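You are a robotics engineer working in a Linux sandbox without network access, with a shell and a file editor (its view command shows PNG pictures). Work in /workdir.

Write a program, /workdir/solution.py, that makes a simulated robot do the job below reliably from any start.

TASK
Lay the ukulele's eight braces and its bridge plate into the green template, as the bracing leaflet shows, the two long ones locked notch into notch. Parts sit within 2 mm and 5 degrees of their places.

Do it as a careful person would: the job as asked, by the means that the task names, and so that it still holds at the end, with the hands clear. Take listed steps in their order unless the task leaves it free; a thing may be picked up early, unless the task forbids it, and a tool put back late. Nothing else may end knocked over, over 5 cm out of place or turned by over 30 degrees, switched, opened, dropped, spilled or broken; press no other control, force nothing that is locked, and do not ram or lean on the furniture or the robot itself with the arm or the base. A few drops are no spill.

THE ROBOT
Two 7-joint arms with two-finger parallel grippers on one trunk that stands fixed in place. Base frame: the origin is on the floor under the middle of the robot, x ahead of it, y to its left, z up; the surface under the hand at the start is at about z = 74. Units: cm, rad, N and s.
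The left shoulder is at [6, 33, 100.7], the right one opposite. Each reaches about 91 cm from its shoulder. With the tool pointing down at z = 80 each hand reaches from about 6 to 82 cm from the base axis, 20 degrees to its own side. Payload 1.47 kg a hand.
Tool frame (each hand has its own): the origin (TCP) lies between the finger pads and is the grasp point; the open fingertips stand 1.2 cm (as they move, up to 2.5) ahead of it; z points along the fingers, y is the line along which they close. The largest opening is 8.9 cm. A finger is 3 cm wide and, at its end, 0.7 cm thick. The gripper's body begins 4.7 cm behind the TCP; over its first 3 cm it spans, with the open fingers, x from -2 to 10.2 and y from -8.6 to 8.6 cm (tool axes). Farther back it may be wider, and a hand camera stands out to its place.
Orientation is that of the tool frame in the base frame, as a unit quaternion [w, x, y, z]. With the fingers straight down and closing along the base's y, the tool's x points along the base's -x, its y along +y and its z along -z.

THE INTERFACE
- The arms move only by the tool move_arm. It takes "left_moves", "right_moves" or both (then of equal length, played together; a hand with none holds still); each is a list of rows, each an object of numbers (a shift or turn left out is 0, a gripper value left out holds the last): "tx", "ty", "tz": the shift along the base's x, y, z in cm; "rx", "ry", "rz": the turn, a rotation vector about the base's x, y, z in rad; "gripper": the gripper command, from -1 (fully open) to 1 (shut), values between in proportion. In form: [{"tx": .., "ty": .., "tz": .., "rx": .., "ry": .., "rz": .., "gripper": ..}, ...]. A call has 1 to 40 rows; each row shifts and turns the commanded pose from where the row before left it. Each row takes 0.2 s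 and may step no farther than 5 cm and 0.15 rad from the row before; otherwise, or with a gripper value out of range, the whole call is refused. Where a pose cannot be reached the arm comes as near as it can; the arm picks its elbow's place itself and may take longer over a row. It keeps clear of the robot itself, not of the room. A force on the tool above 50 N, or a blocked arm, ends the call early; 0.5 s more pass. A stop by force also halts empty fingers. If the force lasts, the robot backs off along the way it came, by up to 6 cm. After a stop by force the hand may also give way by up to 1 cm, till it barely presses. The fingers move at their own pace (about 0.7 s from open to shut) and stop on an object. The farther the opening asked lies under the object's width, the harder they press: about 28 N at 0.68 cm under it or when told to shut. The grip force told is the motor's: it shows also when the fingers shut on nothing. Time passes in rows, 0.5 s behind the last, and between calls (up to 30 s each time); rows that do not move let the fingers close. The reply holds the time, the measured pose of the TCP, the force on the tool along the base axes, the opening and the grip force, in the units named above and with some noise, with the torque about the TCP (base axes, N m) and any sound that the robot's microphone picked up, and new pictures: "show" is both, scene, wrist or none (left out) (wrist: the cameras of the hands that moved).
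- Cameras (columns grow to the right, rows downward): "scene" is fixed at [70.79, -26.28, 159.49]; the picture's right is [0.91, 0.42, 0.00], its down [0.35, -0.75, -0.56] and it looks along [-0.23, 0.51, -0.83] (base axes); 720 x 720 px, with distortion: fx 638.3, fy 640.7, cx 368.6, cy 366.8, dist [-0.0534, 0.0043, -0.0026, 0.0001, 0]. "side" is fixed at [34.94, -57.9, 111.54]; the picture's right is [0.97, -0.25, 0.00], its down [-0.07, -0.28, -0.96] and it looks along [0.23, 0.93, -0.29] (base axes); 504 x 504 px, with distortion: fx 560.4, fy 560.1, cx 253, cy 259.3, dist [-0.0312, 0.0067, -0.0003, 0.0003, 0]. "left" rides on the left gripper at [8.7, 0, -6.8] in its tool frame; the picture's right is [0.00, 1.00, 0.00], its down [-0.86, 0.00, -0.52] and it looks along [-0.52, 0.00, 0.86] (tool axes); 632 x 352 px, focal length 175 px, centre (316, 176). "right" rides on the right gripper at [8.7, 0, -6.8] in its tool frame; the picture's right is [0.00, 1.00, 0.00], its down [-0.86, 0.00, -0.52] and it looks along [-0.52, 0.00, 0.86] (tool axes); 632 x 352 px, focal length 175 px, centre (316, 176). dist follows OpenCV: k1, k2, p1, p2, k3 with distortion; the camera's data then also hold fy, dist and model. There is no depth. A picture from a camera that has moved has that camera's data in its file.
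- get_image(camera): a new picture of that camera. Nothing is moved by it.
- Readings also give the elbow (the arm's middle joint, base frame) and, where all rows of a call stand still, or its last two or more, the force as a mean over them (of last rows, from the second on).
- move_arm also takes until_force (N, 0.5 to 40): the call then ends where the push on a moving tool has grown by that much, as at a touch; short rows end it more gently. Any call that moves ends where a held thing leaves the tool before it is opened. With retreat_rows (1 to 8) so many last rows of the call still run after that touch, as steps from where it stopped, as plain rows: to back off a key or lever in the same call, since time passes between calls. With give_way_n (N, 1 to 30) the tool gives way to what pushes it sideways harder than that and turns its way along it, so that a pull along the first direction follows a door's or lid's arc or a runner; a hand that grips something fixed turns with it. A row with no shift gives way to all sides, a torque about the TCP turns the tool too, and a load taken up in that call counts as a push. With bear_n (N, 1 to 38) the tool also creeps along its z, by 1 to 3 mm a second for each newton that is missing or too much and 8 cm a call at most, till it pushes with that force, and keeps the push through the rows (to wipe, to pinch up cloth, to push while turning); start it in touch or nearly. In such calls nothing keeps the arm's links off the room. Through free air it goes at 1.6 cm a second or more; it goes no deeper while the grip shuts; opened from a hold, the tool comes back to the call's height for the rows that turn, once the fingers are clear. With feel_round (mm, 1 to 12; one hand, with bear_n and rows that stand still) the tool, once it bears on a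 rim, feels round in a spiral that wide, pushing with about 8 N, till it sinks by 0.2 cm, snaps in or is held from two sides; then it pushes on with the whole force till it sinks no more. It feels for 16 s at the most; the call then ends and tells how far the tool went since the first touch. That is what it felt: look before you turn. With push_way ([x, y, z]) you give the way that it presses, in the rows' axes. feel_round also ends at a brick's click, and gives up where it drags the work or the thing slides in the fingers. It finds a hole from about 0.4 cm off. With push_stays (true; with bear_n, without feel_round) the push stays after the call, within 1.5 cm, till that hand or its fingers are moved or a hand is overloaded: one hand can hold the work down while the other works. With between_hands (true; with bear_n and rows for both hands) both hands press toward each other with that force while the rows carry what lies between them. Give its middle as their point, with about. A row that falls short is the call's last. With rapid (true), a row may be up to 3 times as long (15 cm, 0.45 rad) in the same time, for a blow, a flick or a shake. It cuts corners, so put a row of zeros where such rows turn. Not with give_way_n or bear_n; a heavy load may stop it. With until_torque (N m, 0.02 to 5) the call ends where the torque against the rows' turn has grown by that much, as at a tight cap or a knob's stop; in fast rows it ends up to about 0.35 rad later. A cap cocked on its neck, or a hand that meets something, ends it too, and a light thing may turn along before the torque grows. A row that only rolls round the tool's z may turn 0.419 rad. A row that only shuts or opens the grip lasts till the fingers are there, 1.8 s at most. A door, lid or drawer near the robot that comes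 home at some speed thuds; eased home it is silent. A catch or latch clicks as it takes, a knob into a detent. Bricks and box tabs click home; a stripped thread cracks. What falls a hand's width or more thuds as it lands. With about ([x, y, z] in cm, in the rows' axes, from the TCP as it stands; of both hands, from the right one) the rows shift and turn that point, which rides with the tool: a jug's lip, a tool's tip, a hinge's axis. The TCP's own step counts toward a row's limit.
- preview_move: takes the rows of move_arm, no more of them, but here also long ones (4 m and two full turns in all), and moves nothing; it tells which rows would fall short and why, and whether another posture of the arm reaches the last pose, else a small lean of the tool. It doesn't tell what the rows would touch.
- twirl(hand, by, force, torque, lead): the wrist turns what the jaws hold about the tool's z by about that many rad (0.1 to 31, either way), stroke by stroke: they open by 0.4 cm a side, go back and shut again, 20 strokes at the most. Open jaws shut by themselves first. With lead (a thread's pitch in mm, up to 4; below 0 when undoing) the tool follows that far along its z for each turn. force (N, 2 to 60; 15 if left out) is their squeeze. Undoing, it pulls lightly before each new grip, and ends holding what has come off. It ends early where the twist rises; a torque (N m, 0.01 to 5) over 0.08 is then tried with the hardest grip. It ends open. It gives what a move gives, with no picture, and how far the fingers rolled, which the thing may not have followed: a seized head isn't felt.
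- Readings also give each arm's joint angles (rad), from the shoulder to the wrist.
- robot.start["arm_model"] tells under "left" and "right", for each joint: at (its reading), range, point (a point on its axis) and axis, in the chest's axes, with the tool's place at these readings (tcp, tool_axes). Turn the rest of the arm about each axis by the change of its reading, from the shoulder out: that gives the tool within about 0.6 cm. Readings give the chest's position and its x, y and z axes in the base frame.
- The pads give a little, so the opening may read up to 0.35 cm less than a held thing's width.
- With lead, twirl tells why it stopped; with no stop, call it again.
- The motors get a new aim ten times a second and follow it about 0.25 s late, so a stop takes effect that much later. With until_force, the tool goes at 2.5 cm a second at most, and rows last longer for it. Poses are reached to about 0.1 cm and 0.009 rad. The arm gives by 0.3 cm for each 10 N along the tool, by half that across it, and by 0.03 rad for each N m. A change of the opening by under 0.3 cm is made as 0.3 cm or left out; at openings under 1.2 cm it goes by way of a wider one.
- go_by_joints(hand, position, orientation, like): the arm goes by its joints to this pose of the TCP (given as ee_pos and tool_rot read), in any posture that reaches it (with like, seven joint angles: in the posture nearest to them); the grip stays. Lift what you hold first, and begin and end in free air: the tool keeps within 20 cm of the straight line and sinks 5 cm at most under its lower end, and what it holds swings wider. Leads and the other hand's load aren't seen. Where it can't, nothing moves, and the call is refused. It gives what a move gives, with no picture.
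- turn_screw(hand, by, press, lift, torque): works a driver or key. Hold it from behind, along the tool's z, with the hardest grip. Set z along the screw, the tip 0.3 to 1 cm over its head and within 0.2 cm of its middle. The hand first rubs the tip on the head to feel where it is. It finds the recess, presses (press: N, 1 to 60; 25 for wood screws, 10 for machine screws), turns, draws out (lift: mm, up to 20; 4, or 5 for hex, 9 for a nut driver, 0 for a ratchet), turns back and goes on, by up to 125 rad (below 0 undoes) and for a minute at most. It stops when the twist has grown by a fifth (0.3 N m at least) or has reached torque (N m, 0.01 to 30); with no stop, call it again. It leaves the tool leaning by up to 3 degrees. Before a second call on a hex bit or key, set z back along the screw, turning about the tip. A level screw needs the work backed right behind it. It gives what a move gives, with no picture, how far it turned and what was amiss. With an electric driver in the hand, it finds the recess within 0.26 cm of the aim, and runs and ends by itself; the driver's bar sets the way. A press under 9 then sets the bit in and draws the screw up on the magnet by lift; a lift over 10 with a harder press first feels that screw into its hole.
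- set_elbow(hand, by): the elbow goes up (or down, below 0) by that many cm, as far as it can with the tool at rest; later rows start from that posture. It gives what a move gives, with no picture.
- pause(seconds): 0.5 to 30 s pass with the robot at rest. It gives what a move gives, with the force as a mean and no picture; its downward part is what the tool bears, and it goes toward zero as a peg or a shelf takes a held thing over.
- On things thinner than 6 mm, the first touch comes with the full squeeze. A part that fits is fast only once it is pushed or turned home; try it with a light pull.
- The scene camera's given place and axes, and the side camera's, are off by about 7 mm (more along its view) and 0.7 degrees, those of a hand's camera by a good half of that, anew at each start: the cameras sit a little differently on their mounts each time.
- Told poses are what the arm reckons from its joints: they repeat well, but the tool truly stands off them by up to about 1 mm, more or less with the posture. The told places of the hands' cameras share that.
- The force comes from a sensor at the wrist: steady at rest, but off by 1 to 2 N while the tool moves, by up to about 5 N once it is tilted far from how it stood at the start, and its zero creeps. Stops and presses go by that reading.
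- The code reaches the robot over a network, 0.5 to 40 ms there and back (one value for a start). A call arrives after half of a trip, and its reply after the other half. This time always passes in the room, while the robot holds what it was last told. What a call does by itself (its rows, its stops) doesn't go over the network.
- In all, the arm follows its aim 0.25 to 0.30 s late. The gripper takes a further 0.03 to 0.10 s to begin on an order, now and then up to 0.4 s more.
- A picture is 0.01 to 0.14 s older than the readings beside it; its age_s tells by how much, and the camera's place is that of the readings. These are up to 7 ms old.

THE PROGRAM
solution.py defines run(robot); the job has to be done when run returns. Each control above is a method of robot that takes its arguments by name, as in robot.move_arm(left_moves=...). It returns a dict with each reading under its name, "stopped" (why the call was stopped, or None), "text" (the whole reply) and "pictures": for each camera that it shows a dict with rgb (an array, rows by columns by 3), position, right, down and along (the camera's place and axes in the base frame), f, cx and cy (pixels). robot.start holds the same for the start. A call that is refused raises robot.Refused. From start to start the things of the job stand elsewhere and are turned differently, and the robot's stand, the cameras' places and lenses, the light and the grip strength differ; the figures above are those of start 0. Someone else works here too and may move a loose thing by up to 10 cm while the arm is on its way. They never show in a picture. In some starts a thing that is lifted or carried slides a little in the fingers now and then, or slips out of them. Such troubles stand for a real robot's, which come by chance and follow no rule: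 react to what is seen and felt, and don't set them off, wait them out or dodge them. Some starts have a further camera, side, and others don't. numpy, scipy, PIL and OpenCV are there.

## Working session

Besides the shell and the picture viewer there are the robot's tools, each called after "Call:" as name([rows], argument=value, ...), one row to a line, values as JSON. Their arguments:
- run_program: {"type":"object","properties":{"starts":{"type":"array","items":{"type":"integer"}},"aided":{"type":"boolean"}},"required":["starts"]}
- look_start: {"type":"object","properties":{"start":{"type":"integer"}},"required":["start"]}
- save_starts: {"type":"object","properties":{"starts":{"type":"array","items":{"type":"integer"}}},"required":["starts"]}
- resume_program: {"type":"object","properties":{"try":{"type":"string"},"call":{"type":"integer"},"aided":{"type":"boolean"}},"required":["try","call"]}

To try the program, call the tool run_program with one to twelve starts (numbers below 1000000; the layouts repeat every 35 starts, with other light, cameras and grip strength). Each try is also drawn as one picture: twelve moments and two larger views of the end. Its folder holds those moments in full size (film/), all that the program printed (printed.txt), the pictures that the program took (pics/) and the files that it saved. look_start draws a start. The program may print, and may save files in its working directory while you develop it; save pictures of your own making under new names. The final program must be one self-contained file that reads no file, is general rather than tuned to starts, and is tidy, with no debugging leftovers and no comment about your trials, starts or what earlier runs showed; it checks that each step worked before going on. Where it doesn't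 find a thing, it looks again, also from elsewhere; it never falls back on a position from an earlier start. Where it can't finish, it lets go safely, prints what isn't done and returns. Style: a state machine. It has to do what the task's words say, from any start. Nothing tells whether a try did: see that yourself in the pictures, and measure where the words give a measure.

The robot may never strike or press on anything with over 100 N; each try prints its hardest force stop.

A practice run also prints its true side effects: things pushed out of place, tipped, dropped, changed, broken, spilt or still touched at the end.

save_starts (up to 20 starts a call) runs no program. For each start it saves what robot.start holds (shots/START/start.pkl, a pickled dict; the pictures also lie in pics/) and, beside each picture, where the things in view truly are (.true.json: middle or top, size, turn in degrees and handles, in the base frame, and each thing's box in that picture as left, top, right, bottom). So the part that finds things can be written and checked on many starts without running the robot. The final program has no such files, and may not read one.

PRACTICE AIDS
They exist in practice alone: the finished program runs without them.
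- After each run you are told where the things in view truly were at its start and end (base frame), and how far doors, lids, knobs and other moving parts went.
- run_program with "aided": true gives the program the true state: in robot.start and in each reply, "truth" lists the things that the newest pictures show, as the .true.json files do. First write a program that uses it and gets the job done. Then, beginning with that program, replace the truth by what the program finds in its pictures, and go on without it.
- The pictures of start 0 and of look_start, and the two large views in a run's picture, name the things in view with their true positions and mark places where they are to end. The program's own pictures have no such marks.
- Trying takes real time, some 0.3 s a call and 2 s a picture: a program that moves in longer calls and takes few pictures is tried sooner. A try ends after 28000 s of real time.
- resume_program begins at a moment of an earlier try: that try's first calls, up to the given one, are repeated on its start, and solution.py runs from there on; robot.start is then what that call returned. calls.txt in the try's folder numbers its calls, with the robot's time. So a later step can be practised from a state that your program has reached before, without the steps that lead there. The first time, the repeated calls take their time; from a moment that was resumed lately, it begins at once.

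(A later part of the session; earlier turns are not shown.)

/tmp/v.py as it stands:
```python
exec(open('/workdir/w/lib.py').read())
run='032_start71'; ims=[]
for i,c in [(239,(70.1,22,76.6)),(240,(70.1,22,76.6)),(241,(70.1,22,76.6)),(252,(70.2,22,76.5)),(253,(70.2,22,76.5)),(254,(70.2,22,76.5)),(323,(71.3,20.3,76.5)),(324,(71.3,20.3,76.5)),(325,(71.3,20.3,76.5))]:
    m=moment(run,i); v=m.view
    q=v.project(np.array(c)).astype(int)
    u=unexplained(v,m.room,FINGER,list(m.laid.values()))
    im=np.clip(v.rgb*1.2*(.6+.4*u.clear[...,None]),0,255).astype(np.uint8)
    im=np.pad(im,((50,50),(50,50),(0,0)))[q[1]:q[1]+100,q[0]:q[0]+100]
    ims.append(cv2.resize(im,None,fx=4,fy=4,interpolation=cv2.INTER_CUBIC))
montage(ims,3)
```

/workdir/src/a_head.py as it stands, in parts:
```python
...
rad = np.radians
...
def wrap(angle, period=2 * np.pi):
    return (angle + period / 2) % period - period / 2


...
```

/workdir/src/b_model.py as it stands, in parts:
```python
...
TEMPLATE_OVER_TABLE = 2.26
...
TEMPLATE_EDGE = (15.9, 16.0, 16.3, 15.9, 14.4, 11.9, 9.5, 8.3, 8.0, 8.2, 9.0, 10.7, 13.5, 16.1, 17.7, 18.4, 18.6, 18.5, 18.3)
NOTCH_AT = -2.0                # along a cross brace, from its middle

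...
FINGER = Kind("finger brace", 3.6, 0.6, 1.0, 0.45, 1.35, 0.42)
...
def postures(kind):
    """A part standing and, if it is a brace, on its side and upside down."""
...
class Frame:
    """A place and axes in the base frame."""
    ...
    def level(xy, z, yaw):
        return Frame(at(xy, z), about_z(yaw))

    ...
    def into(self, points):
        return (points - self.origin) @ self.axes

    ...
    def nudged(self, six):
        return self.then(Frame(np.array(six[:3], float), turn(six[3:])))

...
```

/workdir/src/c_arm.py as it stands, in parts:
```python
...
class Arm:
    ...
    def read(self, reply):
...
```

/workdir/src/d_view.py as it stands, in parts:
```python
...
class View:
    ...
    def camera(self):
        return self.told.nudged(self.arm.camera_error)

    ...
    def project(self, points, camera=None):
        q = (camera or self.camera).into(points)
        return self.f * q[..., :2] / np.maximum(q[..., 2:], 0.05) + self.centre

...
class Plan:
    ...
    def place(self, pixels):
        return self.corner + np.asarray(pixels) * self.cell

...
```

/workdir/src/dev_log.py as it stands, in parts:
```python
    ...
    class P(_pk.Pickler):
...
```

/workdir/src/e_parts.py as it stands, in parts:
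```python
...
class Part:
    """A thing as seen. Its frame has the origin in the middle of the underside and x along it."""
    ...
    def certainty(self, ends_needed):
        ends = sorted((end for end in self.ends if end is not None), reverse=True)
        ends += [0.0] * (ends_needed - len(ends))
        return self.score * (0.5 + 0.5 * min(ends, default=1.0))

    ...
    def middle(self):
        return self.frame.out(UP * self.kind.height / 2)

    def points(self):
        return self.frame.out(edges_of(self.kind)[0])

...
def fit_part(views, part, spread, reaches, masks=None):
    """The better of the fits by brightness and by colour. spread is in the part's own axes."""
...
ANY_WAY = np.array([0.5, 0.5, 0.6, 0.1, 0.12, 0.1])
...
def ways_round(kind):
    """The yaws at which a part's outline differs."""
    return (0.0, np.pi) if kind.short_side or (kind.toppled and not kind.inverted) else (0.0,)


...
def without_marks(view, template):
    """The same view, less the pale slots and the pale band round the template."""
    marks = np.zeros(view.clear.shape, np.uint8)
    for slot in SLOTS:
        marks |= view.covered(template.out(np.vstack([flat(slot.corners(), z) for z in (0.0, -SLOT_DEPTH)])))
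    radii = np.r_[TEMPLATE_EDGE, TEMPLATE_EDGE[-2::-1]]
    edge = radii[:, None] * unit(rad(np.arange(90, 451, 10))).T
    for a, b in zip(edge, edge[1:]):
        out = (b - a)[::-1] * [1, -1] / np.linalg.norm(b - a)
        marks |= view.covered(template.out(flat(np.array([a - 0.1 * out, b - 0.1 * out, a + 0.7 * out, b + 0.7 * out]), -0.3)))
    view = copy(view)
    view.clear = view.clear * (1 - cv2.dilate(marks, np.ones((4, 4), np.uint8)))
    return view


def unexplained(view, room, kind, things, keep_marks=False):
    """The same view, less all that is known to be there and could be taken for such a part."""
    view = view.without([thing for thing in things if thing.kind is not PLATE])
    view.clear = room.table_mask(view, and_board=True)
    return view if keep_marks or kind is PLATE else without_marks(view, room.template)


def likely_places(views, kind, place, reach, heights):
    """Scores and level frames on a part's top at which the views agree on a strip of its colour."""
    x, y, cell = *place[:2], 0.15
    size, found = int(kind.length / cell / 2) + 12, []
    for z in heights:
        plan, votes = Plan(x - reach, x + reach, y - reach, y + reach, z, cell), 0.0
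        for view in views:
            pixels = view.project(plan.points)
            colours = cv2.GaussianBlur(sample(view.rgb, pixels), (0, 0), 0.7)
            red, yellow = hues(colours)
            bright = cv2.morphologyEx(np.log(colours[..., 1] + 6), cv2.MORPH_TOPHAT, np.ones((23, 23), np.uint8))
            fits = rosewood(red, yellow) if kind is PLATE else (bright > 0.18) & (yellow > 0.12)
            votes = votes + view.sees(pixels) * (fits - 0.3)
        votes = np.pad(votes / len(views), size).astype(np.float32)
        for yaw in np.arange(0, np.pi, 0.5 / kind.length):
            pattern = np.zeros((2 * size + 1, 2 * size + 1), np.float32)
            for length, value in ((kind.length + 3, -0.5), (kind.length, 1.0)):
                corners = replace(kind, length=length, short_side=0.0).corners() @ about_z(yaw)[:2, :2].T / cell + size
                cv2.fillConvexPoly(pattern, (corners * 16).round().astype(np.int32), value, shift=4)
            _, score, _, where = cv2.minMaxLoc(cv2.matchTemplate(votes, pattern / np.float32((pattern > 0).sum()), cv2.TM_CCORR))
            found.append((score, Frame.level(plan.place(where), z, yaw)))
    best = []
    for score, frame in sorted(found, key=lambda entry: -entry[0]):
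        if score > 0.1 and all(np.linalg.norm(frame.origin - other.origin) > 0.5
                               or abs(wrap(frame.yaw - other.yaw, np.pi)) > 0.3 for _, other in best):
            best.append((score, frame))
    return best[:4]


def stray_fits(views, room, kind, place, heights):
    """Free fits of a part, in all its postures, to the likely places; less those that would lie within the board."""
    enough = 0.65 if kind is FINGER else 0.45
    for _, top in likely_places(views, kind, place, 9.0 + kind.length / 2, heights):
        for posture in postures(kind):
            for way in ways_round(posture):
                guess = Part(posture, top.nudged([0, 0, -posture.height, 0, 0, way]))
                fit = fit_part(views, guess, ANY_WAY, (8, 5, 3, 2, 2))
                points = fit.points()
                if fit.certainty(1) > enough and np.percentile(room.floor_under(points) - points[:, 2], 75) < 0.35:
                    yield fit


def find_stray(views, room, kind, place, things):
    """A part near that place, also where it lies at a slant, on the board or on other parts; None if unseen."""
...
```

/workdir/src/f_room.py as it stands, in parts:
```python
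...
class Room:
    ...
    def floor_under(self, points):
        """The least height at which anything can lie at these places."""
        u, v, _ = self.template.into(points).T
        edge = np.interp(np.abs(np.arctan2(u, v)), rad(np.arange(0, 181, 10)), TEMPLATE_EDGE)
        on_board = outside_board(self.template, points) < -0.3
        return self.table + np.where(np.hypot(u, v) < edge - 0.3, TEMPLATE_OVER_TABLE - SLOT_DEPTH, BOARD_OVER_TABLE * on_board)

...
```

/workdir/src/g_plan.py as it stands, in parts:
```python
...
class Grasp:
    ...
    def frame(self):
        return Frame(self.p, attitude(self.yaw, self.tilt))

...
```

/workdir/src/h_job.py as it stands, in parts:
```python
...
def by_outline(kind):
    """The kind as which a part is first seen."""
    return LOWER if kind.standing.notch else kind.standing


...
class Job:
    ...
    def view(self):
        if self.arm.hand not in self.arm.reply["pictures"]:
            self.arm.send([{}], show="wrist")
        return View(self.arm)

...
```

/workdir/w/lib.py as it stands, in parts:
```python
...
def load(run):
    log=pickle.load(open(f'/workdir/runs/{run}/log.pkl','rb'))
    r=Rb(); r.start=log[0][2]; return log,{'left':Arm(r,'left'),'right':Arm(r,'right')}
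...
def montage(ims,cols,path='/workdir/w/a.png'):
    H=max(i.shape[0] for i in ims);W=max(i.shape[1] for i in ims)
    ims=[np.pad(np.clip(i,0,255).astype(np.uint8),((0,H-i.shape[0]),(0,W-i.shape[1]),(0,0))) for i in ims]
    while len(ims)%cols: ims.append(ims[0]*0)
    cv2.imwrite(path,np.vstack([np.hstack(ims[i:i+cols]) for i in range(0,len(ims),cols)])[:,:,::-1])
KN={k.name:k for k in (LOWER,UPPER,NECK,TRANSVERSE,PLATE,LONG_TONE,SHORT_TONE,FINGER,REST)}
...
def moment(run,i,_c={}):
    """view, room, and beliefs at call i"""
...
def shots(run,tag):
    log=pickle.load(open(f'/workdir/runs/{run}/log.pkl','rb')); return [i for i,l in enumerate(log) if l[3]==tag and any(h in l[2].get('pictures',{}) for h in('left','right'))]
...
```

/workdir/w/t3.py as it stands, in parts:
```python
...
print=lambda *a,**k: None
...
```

View /workdir/w/a.png

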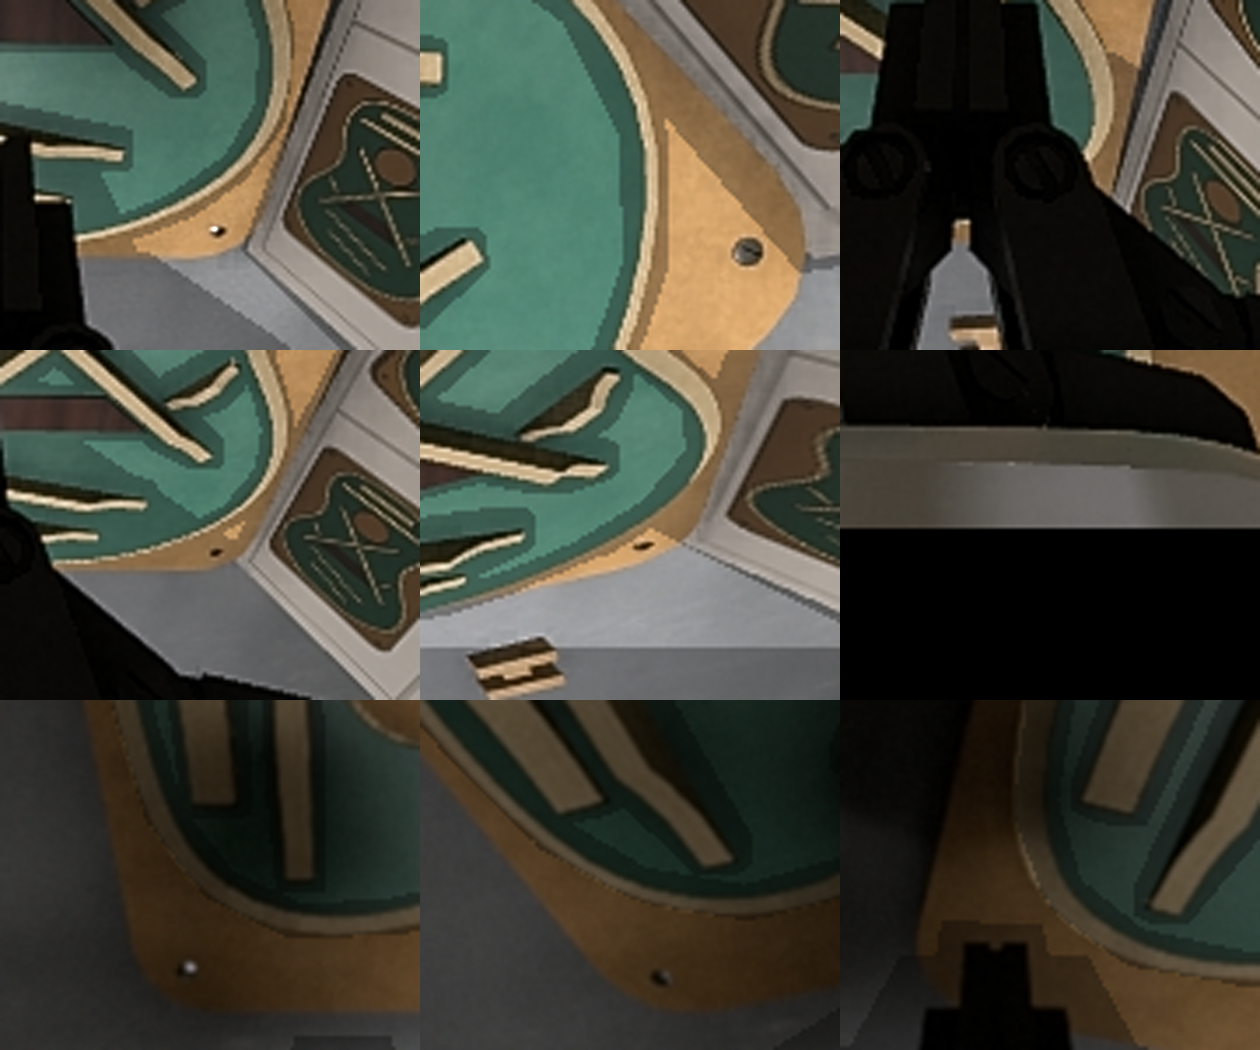

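```bash
cd /workdir; sed -i 's/,(323,.*(325,(71.3,20.3,76.5))\]/]/' /tmp/v.py; python3 /tmp/v.py; K=fing python3 w/t3.py 032_start71; python3 - <<'E'
exec(open('/workdir/w/lib.py').read())
for i in (321,346,368,395):
    m=moment('032_start71',i-1); m2=moment('032_start71',i+2); print(i, m2.log[i+2][3], m.part and m.part.middle, m2.view and m2.view.camera.origin)
E
```

```text
032_start71 239 finger b ([70.1, 22.0, 76.6], -146.0, 65) => None 3s
032_start71 252 finger b ([70.2, 22.0, 76.5], -147.0, 90) => None 3s
032_start71 323 finger b ([69.4, 21.9, 76.4], -135.0, 0) => None 2s
032_start71 348 finger b ([69.4, 21.9, 76.4], -135.0, 0) => None 1s
032_start71 370 finger b ([69.4, 21.9, 76.4], -135.0, 0) => None 3s
032_start71 398 finger b ([69.4, 21.9, 76.4], -135.0, 0) => None 2s
032_start71 412 finger b ([51.1, -0.2, 74.3], -146.0, 90) => ([51.2, -0.1, 74.3], -146, 'side', False, 1.0) 2s
032_start71 446 finger b ([42.0, 2.9, 74.5], -180.0, 0) => ([42.0, 2.9, 74.5], 1, 'up', False, 1.0) 2s
321 examine None [74.356  6.648 96.465]
346 examine None [74.922 10.587 96.455]
368 examine None [49.099 25.526 96.5  ]
395 examine None None
```

View /workdir/w/a.png

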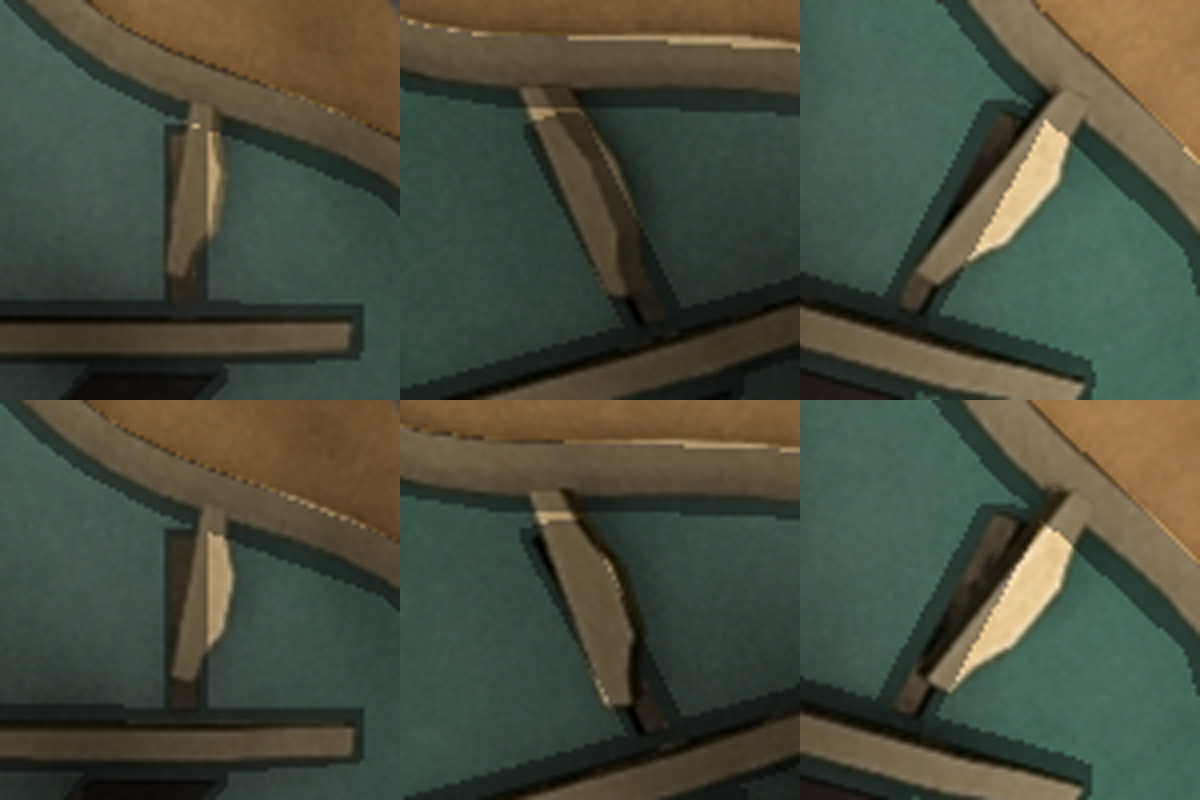

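```bash
cd /workdir; cat > /tmp/v2.py <<'E'
exec(open('/workdir/w/lib.py').read())
run='032_start71'
for g,c in (((239,240,241),(70.1,22,76.6)),((252,253,254),(70.2,22,76.5))):
    ms=[moment(run,i) for i in g]; m=ms[-1]; views=[x.view for x in ms]
    things=m.loose+list(m.laid.values())+[m.rest]*bool(m.rest)
    for km,H in ((False,m.room.table + np.arange(0.6, 4.5, 0.6)),(True,m.room.template.origin[2] + np.array([0.15, 0.5, 0.85, 1.2]))):
        V=[unexplained(v,m.room,FINGER,things,keep_marks=km) for v in views]
        for s,top in likely_places(V,FINGER,np.array([69.4,22,76]),10.8,H):
            r=[]
            for posture in postures(FINGER):
                for way in ways_round(posture):
                    fit=fit_part(V,Part(posture, top.nudged([0, 0, -posture.height, 0, 0, way])),ANY_WAY,(8,5,3,2,2)); r.append((round(fit.score,2),round(fit.certainty(1),2)))
            print(km,round(s,2),top.origin.round(1),round(np.degrees(top.yaw)),r)
    for way in (0,np.pi):
        f=fit_part(V,Part(postures(FINGER)[1],Frame.level(c,76.26,rad(-146)+way)),ANY_WAY,(8,5,3,2,2)); print('true start',f.score,f.certainty(1),f.middle)
E
python3 /tmp/v2.py
```

```text
False 0.59 [72.7 24.7 75.8] 111 [(0.0, 0.0), (0.08, 0.04), (0.03, 0.01), (0.0, 0.0)]
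False 0.57 [72.9 24.7 76.4] 88 [(0.04, 0.02), (0.02, 0.01), (0.04, 0.02), (0.01, 0.01)]
False 0.56 [72.9 24.7 76.4] 135 [(0.08, 0.04), (0.09, 0.04), (0.02, 0.01), (0.04, 0.02)]
False 0.54 [72.9 24.4 77. ] 88 [(0.05, 0.02), (0.0, 0.0), (0.04, 0.02), (0.02, 0.01)]
True 0.64 [72.9 24.1 76.4] 64 [(0.14, 0.07), (0.16, 0.08), (0.12, 0.06), (0.2, 0.1)]
True 0.63 [72.9 23.6 76.8] 175 [(0.2, 0.17), (0.2, 0.14), (0.19, 0.13), (0.18, 0.15)]
True 0.62 [72.9 23.8 77.1] 64 [(0.13, 0.07), (0.14, 0.07), (0.11, 0.05), (0.17, 0.09)]
True 0.62 [72.1 24.8 76.8] 167 [(0.17, 0.08), (0.3, 0.15), (0.16, 0.08), (0.17, 0.09)]
true start 0.9090909090909091 0.606060606060606 [70.177 22.091 76.595]
true start 0.36879432624113473 0.21073961499493413 [69.726 22.039 76.566]
False 0.6 [72.7 24.8 76.4] 135 [(0.02, 0.01), (0.12, 0.06), (0.01, 0.0), (0.03, 0.02)]
False 0.59 [72.7 24.5 75.8] 111 [(0.01, 0.01), (0.02, 0.01), (0.02, 0.01), (0.02, 0.01)]
False 0.55 [72.9 24.7 76.4] 88 [(0.05, 0.02), (0.01, 0.01), (0.03, 0.01), (0.02, 0.01)]
False 0.53 [73.  24.8 75.8] 135 [(0.01, 0.0), (0.0, 0.0), (0.03, 0.01), (0.0, 0.0)]
True 0.66 [72.1 25.  76.4] 167 [(0.2, 0.1), (0.31, 0.16), (0.15, 0.08), (0.19, 0.09)]
True 0.64 [72.9 23.8 76.4] 64 [(0.15, 0.08), (0.19, 0.09), (0.14, 0.07), (0.16, 0.08)]
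True 0.63 [71.4 24.4 76.8] 95 [(0.56, 0.28), (0.39, 0.19), (0.4, 0.2), (0.54, 0.28)]
True 0.61 [72.9 23.6 77.1] 64 [(0.15, 0.07), (0.17, 0.09), (0.1, 0.05), (0.15, 0.07)]
true start 0.9242424242424242 0.5648148148148149 [70.283 21.98  76.567]
true start 0.4266666666666667 0.21333333333333335 [70.074 22.277 76.635]
```

```bash
cd /workdir; nproc; ls runs | cut -c1-3 | uniq -c | tr '\n' ' '; cat > w/t13.py <<'E'
# find_stray on recorded examine views, with verdicts
exec(open('/workdir/w/lib.py').read())
import builtins, multiprocessing as mp
cv2.setNumThreads(1)
print=lambda *a,**k: None
def one(run):
    out=[]
    try: I=shots(run,'examine'); moment(run,I[0])
    except Exception: return out
    groups=[]
    for i in I:
        if groups and i-groups[-1][-1]<6 and len(groups[-1])<3: groups[-1].append(i)
        else: groups.append([i])
    for g in groups:
        if len(g)<2: continue
        ms=[moment(run,i) for i in g]; m=ms[-1]; k=by_outline(m.slot.kind)
        if os.environ.get("K") and not m.slot.kind.name.startswith(os.environ["K"]): continue
        ways=[x.view.camera.origin for x in ms]; b=np.r_[ways[0][:2],76.]
        laid=list(m.laid.values())
        T=[t for x in ms for t in x.reply.get('truth',[]) if t['name'] in KN and by_outline(KN[t['name']]) is k and not any(np.linalg.norm(p.middle-t['centre'])<0.35 for p in laid+m.loose)]
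        t=min(T,key=lambda t:np.linalg.norm(b-t['centre'])) if T else None
        if t and np.linalg.norm((b-t['centre'])[:2])>11: t=None
        if t and t['centre'][2]<74.9 and (t['tilt']%90) in(0,1,89): continue
        things=m.loose+laid+[m.rest]*bool(m.rest); t0=time.time()
        f=find_stray([x.view for x in ms],m.room,k,b,things)
        v=('ok' if not t else 'MISS') if f is None else 'ok' if t and np.linalg.norm(f.middle-t['centre'])<0.7 else 'FALSE'
        out.append(' '.join(map(str,(v,run,g[0],k.name[:8],t and (t['centre'],t['yaw'],t['tilt']),'=>',f and (f.middle.round(1).tolist(),round(np.degrees(f.frame.yaw)),'inv' if f.kind.inverted else 'side' if f.kind.toppled else 'up',round(f.score,2),round(f.certainty(1),2)),'%.0fs'%(time.time()-t0)))))
    return out
runs=sorted(os.path.basename(d) for p in sys.argv[1:] for d in glob.glob('/workdir/runs/'+p))
with mp.Pool(os.cpu_count()) as P:
    for o in P.imap(one,runs):
        for l in o: builtins.print(l)
E
export OMP_NUM_THREADS=1 OPENBLAS_NUM_THREADS=1; time K=fing python3 w/t13.py '02*' '03*' '019*' '018*' > w/before.txt; cat w/before.txt
```

```text
2
      1 003       1 004       1 005       1 006       1 007       1 008       8 009       2 010       2 011       1 012       8 013       8 014       4 015       4 016       3 017       1 018       1 019       6 020       8 021       6 022       3 023       3 024       8 025      10 026      12 027       8 028      10 029       8 030       6 031      12 032 ok 025_start14 468 finger b ([52.3, 28.4, 76.4], -151.0, 90) => ([52.3, 28.4, 76.3], -150, 'side', 1.0, 1.0) 2s
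ok 025_start22 399 finger b ([66.1, 23.6, 77.2], -140.0, 92) => ([66.1, 23.5, 77.2], 41, 'side', 1.0, 1.0) 2s
ok 025_start24 433 finger b ([54.2, 22.7, 76.5], -80.0, 90) => ([54.1, 22.7, 76.5], -82, 'side', 1.0, 1.0) 2s
ok 025_start26 433 finger b ([70.9, 30.1, 76.1], 78.0, 90) => ([70.9, 29.9, 76.0], -103, 'side', 0.97, 0.97) 3s
FALSE 025_start26 492 finger b None => ([68.4, 41.0, 75.8], 160, 'up', 1.0, 1.0) 2s
ok 025_start26 518 finger b ([70.9, 30.1, 76.1], 78.0, 90) => ([70.9, 29.9, 76.1], -102, 'side', 0.98, 0.98) 3s
ok 025_start26 542 finger b None => None 3s
ok 025_start26 555 finger b None => None 3s
MISS 025_start26 582 finger b ([70.9, 30.1, 76.1], 78.0, 90) => None 2s
ok 025_start26 603 finger b None => None 2s
ok 025_start26 616 finger b None => None 3s
MISS 025_start26 637 finger b ([70.9, 30.1, 76.1], 78.0, 90) => None 3s
ok 025_start26 659 finger b None => None 3s
ok 025_start26 687 finger b None => None 3s
ok 026_start0 235 finger b None => None 3s
ok 026_start21 311 finger b None => None 3s
ok 027_start42 200 finger b ([61.5, 22.7, 76.5], -173.0, 90) => ([61.5, 22.6, 76.6], -173, 'side', 1.0, 1.0) 1s
ok 028_start46 414 finger b ([61.2, 25.5, 76.8], 29.0, 180) => ([61.1, 25.5, 76.8], 29, 'inv', 1.0, 1.0) 3s
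ok 028_start46 422 finger b ([61.2, 25.5, 76.8], 29.0, 180) => ([61.1, 25.5, 76.8], 29, 'inv', 1.0, 1.0) 3s
MISS 028_start48 340 finger b ([54.0, 16.9, 76.7], -163.0, 0) => None 3s
ok 028_start48 351 finger b None => None 3s
FALSE 028_start48 361 finger b None => ([54.0, 44.9, 75.8], 44, 'side', 0.82, 0.68) 3s
ok 028_start48 370 finger b None => None 3s
ok 028_start48 394 finger b None => None 3s
ok 028_start48 421 finger b ([54.0, 16.9, 76.7], -163.0, 0) => ([54.0, 16.9, 76.9], 18, 'up', 1.0, 1.0) 2s
ok 028_start53 458 finger b None => None 3s
ok 028_start54 508 finger b ([54.8, 9.4, 76.7], -85.0, 0) => ([54.7, 9.4, 76.9], 94, 'up', 0.95, 0.95) 3s
MISS 032_start71 239 finger b ([70.1, 22.0, 76.6], -146.0, 65) => None 3s
MISS 032_start71 252 finger b ([70.2, 22.0, 76.5], -147.0, 90) => None 3s
ok 032_start71 323 finger b None => None 3s
MISS 032_start71 348 finger b ([71.3, 20.3, 76.5], -146.0, 90) => None 2s
ok 032_start71 370 finger b None => None 3s
ok 032_start71 398 finger b ([71.3, 20.3, 76.5], -146.0, 90) => ([71.3, 20.3, 76.5], -146, 'side', 1.0, 1.0) 1s
real	0m53.965s
user	1m17.976s
sys	0m13.643s
```

```bash
cd /workdir; export OMP_NUM_THREADS=1 OPENBLAS_NUM_THREADS=1; cp -r src src_bak6; time python3 w/t13.py '02*' '03*' '019*' '018*' > w/before.txt; cut -d' ' -f1 w/before.txt | sort | uniq -c; grep -v '^ok' w/before.txt | grep -v finger
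```

```text
      7 FALSE
      7 MISS
    110 ok
FALSE 025_start25 225 long ton ([61.9, 20.8, 78.0], -176.0, 0) => ([72.6, 21.4, 76.0], 118, 'side', 0.75, 0.75) 4s
FALSE 025_start25 277 long ton None => ([62.0, 20.9, 78.0], 3, 'up', 1.0, 1.0) 2s
FALSE 025_start7 117 neck bra None => ([39.1, 49.8, 74.4], 30, 'inv', 1.0, 1.0) 2s
FALSE 026_start18 51 lower cr ([63.8, 28.4, 77.0], -39.0, 0) => ([61.5, 30.1, 77.1], 142, 'inv', 0.82, 0.82) 3s
FALSE 028_start52 551 neck bra None => ([52.8, 39.2, 75.9], 55, 'side', 0.51, 0.51) 4s
MISS 028_start53 241 bridge p ([72.0, 0.8, 75.0], -14.0, 0) => None 1s
real	2m28.282s
user	4m23.044s
sys	0m18.493s
```

```bash
cd /workdir; export OMP_NUM_THREADS=1 OPENBLAS_NUM_THREADS=1; python3 - <<'E'
p='/workdir/src/e_parts.py'; s=open(p).read()
old=s[s.index("            _, score, _, where = cv2.minMaxLoc(cv2.matchTemplate(votes"):s.index("def stray_fits")]
new='''            scores = cv2.matchTemplate(votes, pattern / np.float32((pattern > 0).sum()), cv2.TM_CCORR)
            for _ in range(patches):
                _, score, _, where = cv2.minMaxLoc(scores)
                found.append((score, Frame.level(plan.place(where), z, yaw)))
                cv2.circle(scores, where, int(2.0 / cell), 0.0, -1)
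    best = []
    for score, frame in sorted(found, key=lambda entry: -entry[0]):
        near = [other for _, other in best if np.linalg.norm((frame.origin - other.origin)[:2]) < 1.5]
        if score > 0.1 and len(near) < 4 and all(np.linalg.norm(frame.origin - other.origin) > 0.5
                                                 or abs(wrap(frame.yaw - other.yaw, np.pi)) > 0.3 for other in near):
            best.append((score, frame))
    return best[:4 * patches]


'''
s=s.replace(old,new)
s=s.replace("def likely_places(views, kind, place, reach, heights):","def likely_places(views, kind, place, reach, heights, patches=1):")
s=s.replace('''    enough = 0.65 if kind is FINGER else 0.45
    for _, top in likely_places(views, kind, place, 9.0 + kind.length / 2, heights):''','''    enough, patches = (0.65, 6) if kind is FINGER else (0.45, 1)         # much else looks like so small a part
    for _, top in likely_places(views, kind, place, 9.0 + kind.length / 2, heights, patches):''')
s=s.replace('''                if fit.certainty(1) > enough and np.percentile(room.floor_under(points) - points[:, 2], 75) < 0.35:
''','''                sunk = np.percentile(room.floor_under(points) - points[:, 2], 75)
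                if (fit.certainty(1) > enough or fit.score > 0.87) and sunk < 0.35:
''')
open(p,'w').write(s)
E
time K=fing python3 w/t13.py '02*' '03*' '019*' '018*' > w/after.txt; cat w/after.txt
```

```text
ok 025_start14 468 finger b ([52.3, 28.4, 76.4], -151.0, 90) => ([52.3, 28.4, 76.3], -150, 'side', 1.0, 1.0) 8s
ok 025_start22 399 finger b ([66.1, 23.6, 77.2], -140.0, 92) => ([66.1, 23.5, 77.2], 41, 'side', 1.0, 1.0) 8s
ok 025_start24 433 finger b ([54.2, 22.7, 76.5], -80.0, 90) => ([54.1, 22.7, 76.5], -82, 'side', 1.0, 1.0) 8s
ok 025_start26 433 finger b ([70.9, 30.1, 76.1], 78.0, 90) => ([70.9, 30.0, 76.0], -102, 'side', 0.98, 0.98) 16s
FALSE 025_start26 492 finger b None => ([68.4, 41.0, 75.8], 160, 'up', 1.0, 1.0) 9s
ok 025_start26 518 finger b ([70.9, 30.1, 76.1], 78.0, 90) => ([70.9, 29.9, 76.1], -102, 'side', 0.98, 0.98) 15s
ok 025_start26 542 finger b None => None 16s
ok 025_start26 555 finger b None => None 17s
ok 025_start26 582 finger b ([70.9, 30.1, 76.1], 78.0, 90) => ([70.9, 29.9, 76.1], -103, 'side', 0.95, 0.79) 14s
ok 025_start26 603 finger b None => None 11s
ok 025_start26 616 finger b None => None 19s
FALSE 025_start26 637 finger b ([70.9, 30.1, 76.1], 78.0, 90) => ([70.5, 28.9, 75.9], 60, 'side', 0.83, 0.76) 9s
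ok 025_start26 659 finger b None => None 18s
ok 025_start26 687 finger b None => None 19s
ok 026_start0 235 finger b None => None 14s
ok 026_start21 311 finger b None => None 13s
ok 027_start42 200 finger b ([61.5, 22.7, 76.5], -173.0, 90) => ([61.5, 22.6, 76.6], -173, 'side', 1.0, 1.0) 7s
ok 028_start46 414 finger b ([61.2, 25.5, 76.8], 29.0, 180) => ([61.1, 25.5, 76.8], 29, 'inv', 1.0, 1.0) 15s
ok 028_start46 422 finger b ([61.2, 25.5, 76.8], 29.0, 180) => ([61.1, 25.5, 76.8], 29, 'inv', 1.0, 1.0) 17s
ok 028_start48 340 finger b ([54.0, 16.9, 76.7], -163.0, 0) => ([54.1, 16.7, 76.7], -158, 'side', 0.87, 0.87) 9s
FALSE 028_start48 351 finger b None => ([53.2, 43.8, 75.8], 57, 'side', 0.89, 0.89) 18s
FALSE 028_start48 361 finger b None => ([54.0, 44.9, 75.8], 44, 'side', 0.82, 0.68) 18s
ok 028_start48 370 finger b None => None 18s
ok 028_start48 394 finger b None => None 19s
ok 028_start48 421 finger b ([54.0, 16.9, 76.7], -163.0, 0) => ([54.0, 16.9, 76.9], 18, 'up', 1.0, 1.0) 8s
ok 028_start53 458 finger b None => None 14s
ok 028_start54 508 finger b ([54.8, 9.4, 76.7], -85.0, 0) => ([54.7, 9.4, 76.9], 94, 'up', 1.0, 1.0) 9s
ok 032_start71 239 finger b ([70.1, 22.0, 76.6], -146.0, 65) => ([70.2, 22.1, 76.6], -145, 'side', 0.91, 0.61) 18s
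ok 032_start71 252 finger b ([70.2, 22.0, 76.5], -147.0, 90) => ([70.3, 22.0, 76.6], -147, 'side', 0.92, 0.56) 17s
FALSE 032_start71 323 finger b None => ([74.6, 14.3, 75.6], -89, 'side', 0.9, 0.9) 9s
ok 032_start71 348 finger b ([71.3, 20.3, 76.5], -146.0, 90) => ([71.3, 20.5, 76.7], 35, 'inv', 1.0, 1.0) 6s
ok 032_start71 370 finger b None => None 16s
ok 032_start71 398 finger b ([71.3, 20.3, 76.5], -146.0, 90) => ([71.3, 20.3, 76.5], -146, 'side', 1.0, 1.0) 6s
real	4m17.674s
user	6m22.542s
sys	0m57.297s
```

```bash
cd /workdir; export OMP_NUM_THREADS=1 OPENBLAS_NUM_THREADS=1; cat > /tmp/v3.py <<'E'
exec(open('/workdir/w/lib.py').read())
ims=[]
for run,i0,c in [('025_start26',492,(68.4,41,75.8)),('025_start26',637,(70.5,28.9,75.9)),('028_start48',351,(53.2,43.8,75.8)),('032_start71',323,(74.6,14.3,75.6))]:
  I=[i for i in shots(run,'examine') if i>=i0][:3]
  for i in I:
    m=moment(run,i); v=m.view
    q=np.clip(v.project(np.array(c)).astype(int),0,[631,351])
    im=np.clip(v.rgb*1.2,0,255).astype(np.uint8)
    im=np.pad(im,((40,40),(40,40),(0,0)))[q[1]:q[1]+80,q[0]:q[0]+80]
    ims.append(cv2.resize(im,None,fx=3,fy=3,interpolation=cv2.INTER_CUBIC))
  u,v_,_=m.room.template.into(np.array(c)); print(np.hypot(u,v_)-np.interp(abs(np.arctan2(u,v_)),rad(np.arange(0,181,10)),TEMPLATE_EDGE))
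montage(ims,6)
E
python3 /tmp/v3.py
```

```text
0.4167754211684773
0.6088682155870888
0.4484226927365995
0.5277819826776629
```

View /workdir/w/a.png

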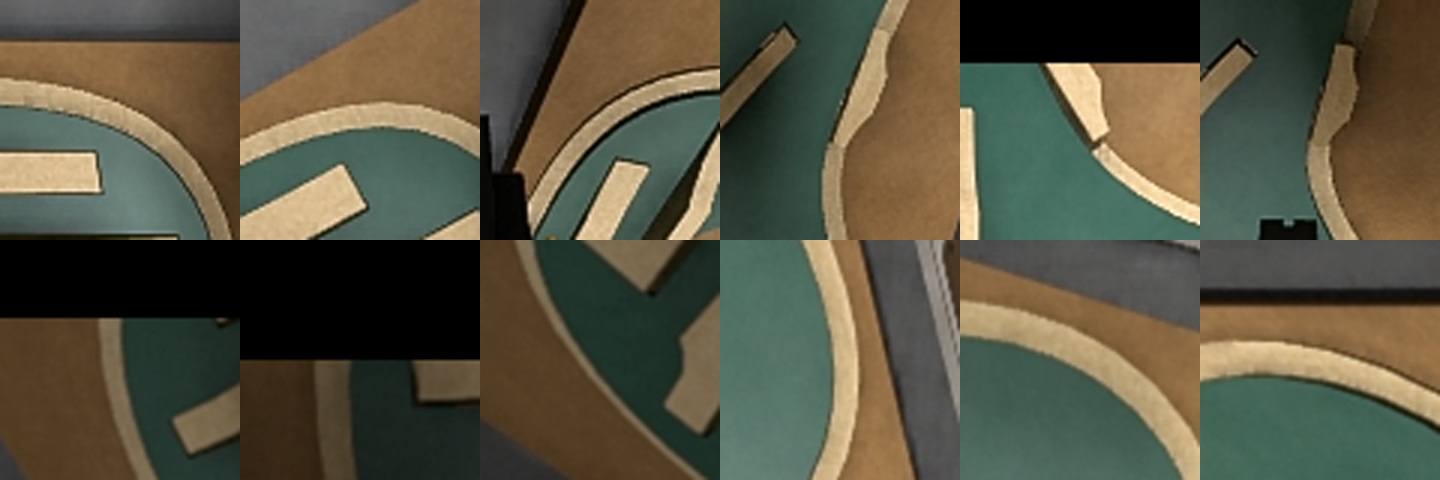

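```bash
cd /workdir; export OMP_NUM_THREADS=1 OPENBLAS_NUM_THREADS=1; python3 - <<'E'
p='/workdir/src/f_room.py'; s=open(p).read()
s=s.replace("np.where(np.hypot(u, v) < edge - 0.3, TEMPLATE_OVER_TABLE","np.where(np.hypot(u, v) < edge + BAND, TEMPLATE_OVER_TABLE")
open(p,'w').write(s)
p='/workdir/src/b_model.py'; s=open(p).read()
s=s.replace("NOTCH_AT = -2.0 ","BAND = 0.75                    # the pale soundboard shows round the template, level with the slots' floors\nNOTCH_AT = -2.0 ")
open(p,'w').write(s)
p='/workdir/src/e_parts.py'; s=open(p).read()
s=s.replace("a + 0.7 * out, b + 0.7 * out]","a + BAND * out, b + BAND * out]").replace("and sunk < 0.35:","and sunk < 0.3:")
s=s.replace("                    yield fit\n","                    fit.sunk = sunk  # dev\n                    yield fit\n")
open(p,'w').write(s)
p='/workdir/w/t13.py'; s=open(p).read()
s=s.replace("        v=('ok'","        v=('ok'")
open(p,'w').write(s)
E
sed -i '/fit.sunk = sunk  # dev/d' src/e_parts.py; time python3 w/t13.py '02*' '03*' '019*' '018*' > w/after.txt; cut -d' ' -f1 w/after.txt | sort | uniq -c; grep -v '^ok' w/after.txt; grep finger w/after.txt | grep -v 'None => None'
```

```text
      8 FALSE
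      2 MISS
    114 ok
FALSE 025_start25 225 long ton ([61.9, 20.8, 78.0], -176.0, 0) => ([72.6, 21.4, 76.0], 118, 'side', 0.75, 0.75) 4s
FALSE 025_start25 277 long ton None => ([62.0, 20.9, 78.0], 3, 'up', 1.0, 1.0) 2s
FALSE 025_start26 492 finger b None => ([70.9, 30.1, 76.2], -103, 'side', 0.95, 0.89) 16s
FALSE 025_start7 117 neck bra None => ([39.1, 49.8, 74.4], 30, 'inv', 1.0, 1.0) 1s
FALSE 026_start18 51 lower cr ([63.8, 28.4, 77.0], -39.0, 0) => ([61.5, 30.1, 77.1], 142, 'inv', 0.82, 0.82) 3s
FALSE 028_start48 351 finger b None => ([53.2, 43.8, 75.8], 57, 'side', 0.89, 0.89) 17s
FALSE 028_start48 361 finger b None => ([54.0, 44.9, 75.8], 44, 'side', 0.82, 0.68) 16s
MISS 028_start49 234 transver ([60.4, 42.9, 76.2], -5.0, 78) => None 4s
FALSE 028_start52 551 neck bra None => ([52.8, 39.2, 75.9], 55, 'side', 0.51, 0.51) 4s
MISS 028_start53 241 bridge p ([72.0, 0.8, 75.0], -14.0, 0) => None 1s
ok 025_start14 468 finger b ([52.3, 28.4, 76.4], -151.0, 90) => ([52.3, 28.4, 76.3], -150, 'side', 1.0, 1.0) 7s
ok 025_start22 399 finger b ([66.1, 23.6, 77.2], -140.0, 92) => ([66.1, 23.5, 77.2], 41, 'side', 1.0, 1.0) 8s
ok 025_start24 433 finger b ([54.2, 22.7, 76.5], -80.0, 90) => ([54.1, 22.7, 76.5], -82, 'side', 1.0, 1.0) 8s
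ok 025_start26 433 finger b ([70.9, 30.1, 76.1], 78.0, 90) => ([70.9, 30.0, 76.0], -102, 'side', 0.98, 0.98) 16s
FALSE 025_start26 492 finger b None => ([70.9, 30.1, 76.2], -103, 'side', 0.95, 0.89) 16s
ok 025_start26 518 finger b ([70.9, 30.1, 76.1], 78.0, 90) => ([70.9, 29.9, 76.1], -102, 'side', 0.98, 0.98) 15s
ok 025_start26 582 finger b ([70.9, 30.1, 76.1], 78.0, 90) => ([70.9, 29.9, 76.1], -103, 'side', 0.95, 0.79) 12s
ok 025_start26 637 finger b ([70.9, 30.1, 76.1], 78.0, 90) => ([71.0, 29.9, 76.0], -103, 'side', 0.93, 0.62) 17s
ok 027_start42 200 finger b ([61.5, 22.7, 76.5], -173.0, 90) => ([61.5, 22.6, 76.6], -173, 'side', 1.0, 1.0) 7s
ok 028_start46 414 finger b ([61.2, 25.5, 76.8], 29.0, 180) => ([61.1, 25.5, 76.8], 29, 'inv', 1.0, 1.0) 16s
ok 028_start46 422 finger b ([61.2, 25.5, 76.8], 29.0, 180) => ([61.1, 25.5, 76.8], 29, 'inv', 1.0, 1.0) 16s
ok 028_start48 340 finger b ([54.0, 16.9, 76.7], -163.0, 0) => ([54.1, 16.7, 76.7], -158, 'side', 0.87, 0.87) 8s
FALSE 028_start48 351 finger b None => ([53.2, 43.8, 75.8], 57, 'side', 0.89, 0.89) 17s
FALSE 028_start48 361 finger b None => ([54.0, 44.9, 75.8], 44, 'side', 0.82, 0.68) 16s
ok 028_start48 421 finger b ([54.0, 16.9, 76.7], -163.0, 0) => ([54.0, 16.9, 76.9], 18, 'up', 1.0, 1.0) 9s
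ok 028_start54 508 finger b ([54.8, 9.4, 76.7], -85.0, 0) => ([54.7, 9.4, 76.9], 94, 'up', 1.0, 1.0) 8s
ok 032_start71 239 finger b ([70.1, 22.0, 76.6], -146.0, 65) => ([70.2, 22.1, 76.6], -145, 'side', 0.91, 0.61) 13s
ok 032_start71 252 finger b ([70.2, 22.0, 76.5], -147.0, 90) => ([70.3, 22.0, 76.6], -147, 'side', 0.92, 0.56) 14s
ok 032_start71 348 finger b ([71.3, 20.3, 76.5], -146.0, 90) => ([71.3, 20.5, 76.7], 35, 'inv', 1.0, 1.0) 4s
ok 032_start71 398 finger b ([71.3, 20.3, 76.5], -146.0, 90) => ([71.3, 20.3, 76.5], -146, 'side', 1.0, 1.0) 5s
real	5m40.698s
user	9m27.290s
sys	0m52.263s
```

```bash
cd /workdir; export OMP_NUM_THREADS=1 OPENBLAS_NUM_THREADS=1; cat > /tmp/v4.py <<'E'
exec(open('/workdir/w/lib.py').read())
for run,i0 in [('028_start48',351),('028_start48',361),('028_start49',234),('025_start26',433),('025_start26',637),('025_start25',225),('028_start52',551)]:
    g=[i for i in shots(run,'examine') if i0<=i<i0+8][:3]
    ms=[moment(run,i) for i in g]; m=ms[-1]; k=by_outline(m.slot.kind); room=m.room; b=np.r_[ms[0].view.camera.origin[:2],76.]
    things=m.loose+list(m.laid.values())+[m.rest]*bool(m.rest)
    real=room.floor_under; room.floor_under=lambda p: real(p)-0.2
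    f=find_stray([x.view for x in ms],room,k,b,things)
    if f:
        p=f.points(); d=real(p)-p[:,2]; print(run,i0,k.name,f.middle,f.score,f.ends,np.percentile(d,[50,75,90,100]), np.degrees(np.arccos(f.frame.axes[2,2])))
E
python3 /tmp/v4.py
```

```text
028_start48 351 finger brace [53.218 43.804 75.803] 0.8923076923076924 (None, 1.0) [0.012 0.192 0.325 0.51 ] 21.50274194963171
028_start48 361 finger brace [53.979 44.935 75.808] 0.8181818181818182 (0.6666666666666666, 0.8888888888888888) [-0.061  0.19   0.322  0.466] 20.27637376766391
028_start49 234 transverse bar [61.992 37.122 76.087] 0.695 (1.0, 1.0) [-0.151  0.324  0.606  0.612] 32.93678757328255
025_start26 433 finger brace [70.937 29.953 76.005] 0.9772727272727273 (1.0, 1.0) [-0.336 -0.137  0.145  0.162] 1.7899433727723206
025_start26 637 finger brace [70.957 29.858 75.973] 0.9279279279279279 (0.3333333333333333, 1.0) [-0.34  -0.093  0.155  0.248] 3.175964663854177
025_start25 225 long tone bar [72.609 21.391 75.965] 0.7511520737327189 (1.0, None) [-0.219  0.131  0.292  0.65 ] 31.292826882220062
028_start52 551 neck brace [52.787 39.216 75.923] 0.5149253731343284 (1.0, 1.0) [-0.486  0.299  0.98   1.539] 13.683062737106253
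```

```bash
cd /workdir; export OMP_NUM_THREADS=1 OPENBLAS_NUM_THREADS=1; python3 - <<'E'
s=open('/workdir/w/t13.py').read()
a=s.index("        f=find_stray"); b=s.index("    return out\nruns")
s=s[:a]+'''        views=[x.view for x in ms]; room=m.room; real=room.floor_under; room.floor_under=lambda p: real(p)-0.3
        for st,(km,H) in enumerate(((False,room.table + np.arange(0.6, 4.5, 0.6)),(True,room.template.origin[2] + np.array([0.15, 0.5, 0.85, 1.2])))):
            V=[unexplained(v,room,k,things,keep_marks=km) for v in views]
            for f in stray_fits(V,room,k,b,H):
                out.append((run,g[0],st,k.name,t and t['centre'],t and t['tilt'],f.middle,f.frame.origin,f.frame.axes,f.kind.inverted,bool(f.kind.toppled),f.score,f.certainty(1),f.ends,f.points(),real(f.points()),room.template.origin,room.template.axes))
'''+s[b:]
s=s[:s.index("with mp.Pool")]+"with mp.Pool(2) as P: pickle.dump(sum(P.map(one,runs,1),[]),open('/workdir/w/fits.pkl','wb'))\n"
open('/workdir/w/t14.py','w').write(s)
E
time python3 w/t14.py '02*' '03*' '019*' '018*'
```

```text
real	8m36.771s
user	14m39.507s
sys	1m8.661s
```

```bash
cd /workdir; cat > /tmp/v5.py <<'E'
import pickle,numpy as np
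from itertools import groupby
np.set_printoptions(precision=2,suppress=True,linewidth=200)
F=pickle.load(open('/workdir/w/fits.pkl','rb'))
for key,G in groupby(F,key=lambda f:f[:2]):
    G=list(G); t=G[0][4]
    T=[f for f in G if t and np.linalg.norm(f[6]-t)<0.7]; N=[f for f in G if not any(f is x for x in T)]
    d=lambda f: '%d %.2f/%.2f s75 %.2f s90 %.2f'%(f[2],f[11],f[12],*np.percentile(f[15]-f[14][:,2],[75,90]))
    bt=max(T,key=lambda f:f[12],default=None); N.sort(key=lambda f:-f[12])
    N=[f for f in N if f[6][2]>75.2 and (t is None or np.linalg.norm(f[6]-t)>2.5) and (bt is None or f[12]>bt[12]-0.1) and np.percentile(f[15]-f[14][:,2],75)<0.35]
    if N or (bt and np.percentile(bt[15]-bt[14][:,2],90)>0.15): print(*key,G[0][3][:8],t,'T',bt and d(bt),' N',[(d(f),f[6].round(1).tolist()) for f in N[:2]])
E
python3 /tmp/v5.py
```

```text
025_start25 225 long ton [61.9, 20.8, 78.0] T None  N [('1 0.75/0.75 s75 0.13 s90 0.29', [72.6, 21.4, 76.0]), ('1 0.71/0.71 s75 0.06 s90 0.24', [72.8, 21.0, 76.0])]
025_start25 277 long ton None T None  N [('0 1.00/1.00 s75 -1.50 s90 -1.33', [62.0, 20.9, 78.0]), ('0 0.87/0.87 s75 -1.66 s90 -1.51', [61.8, 21.3, 77.8])]
025_start26 492 finger b None T None  N [('1 0.95/0.89 s75 -0.29 s90 -0.07', [70.9, 30.1, 76.2]), ('1 0.76/0.72 s75 0.03 s90 0.35', [70.7, 30.1, 76.0])]
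025_start26 637 finger b [70.9, 30.1, 76.1] T 1 0.93/0.62 s75 -0.09 s90 0.16  N []
026_start18 51 lower cr [63.8, 28.4, 77.0] T 0 0.80/0.80 s75 -0.47 s90 -0.45  N [('0 0.82/0.82 s75 -0.46 s90 -0.44', [61.5, 30.1, 77.1])]
026_start31 47 lower cr [58.1, 49.7, 76.0] T 0 0.79/0.79 s75 -1.39 s90 -1.10  N [('1 0.71/0.71 s75 -0.25 s90 0.27', [62.4, 37.7, 77.3])]
028_start48 351 finger b None T None  N [('1 0.89/0.89 s75 0.19 s90 0.32', [53.2, 43.8, 75.8])]
028_start48 361 finger b None T None  N [('1 0.82/0.68 s75 0.19 s90 0.32', [54.0, 44.9, 75.8])]
028_start49 234 transver [60.4, 42.9, 76.2] T None  N [('1 0.69/0.69 s75 0.32 s90 0.61', [62.0, 37.1, 76.1]), ('1 0.61/0.61 s75 0.34 s90 0.63', [62.0, 36.2, 76.1])]
028_start52 551 neck bra None T None  N [('1 0.51/0.51 s75 0.30 s90 0.98', [52.8, 39.2, 75.9]), ('1 0.47/0.47 s75 0.18 s90 0.56', [52.4, 38.5, 75.8])]
032_start71 323 finger b None T None  N [('0 0.94/0.94 s75 0.30 s90 0.59', [74.7, 15.3, 75.6])]
```

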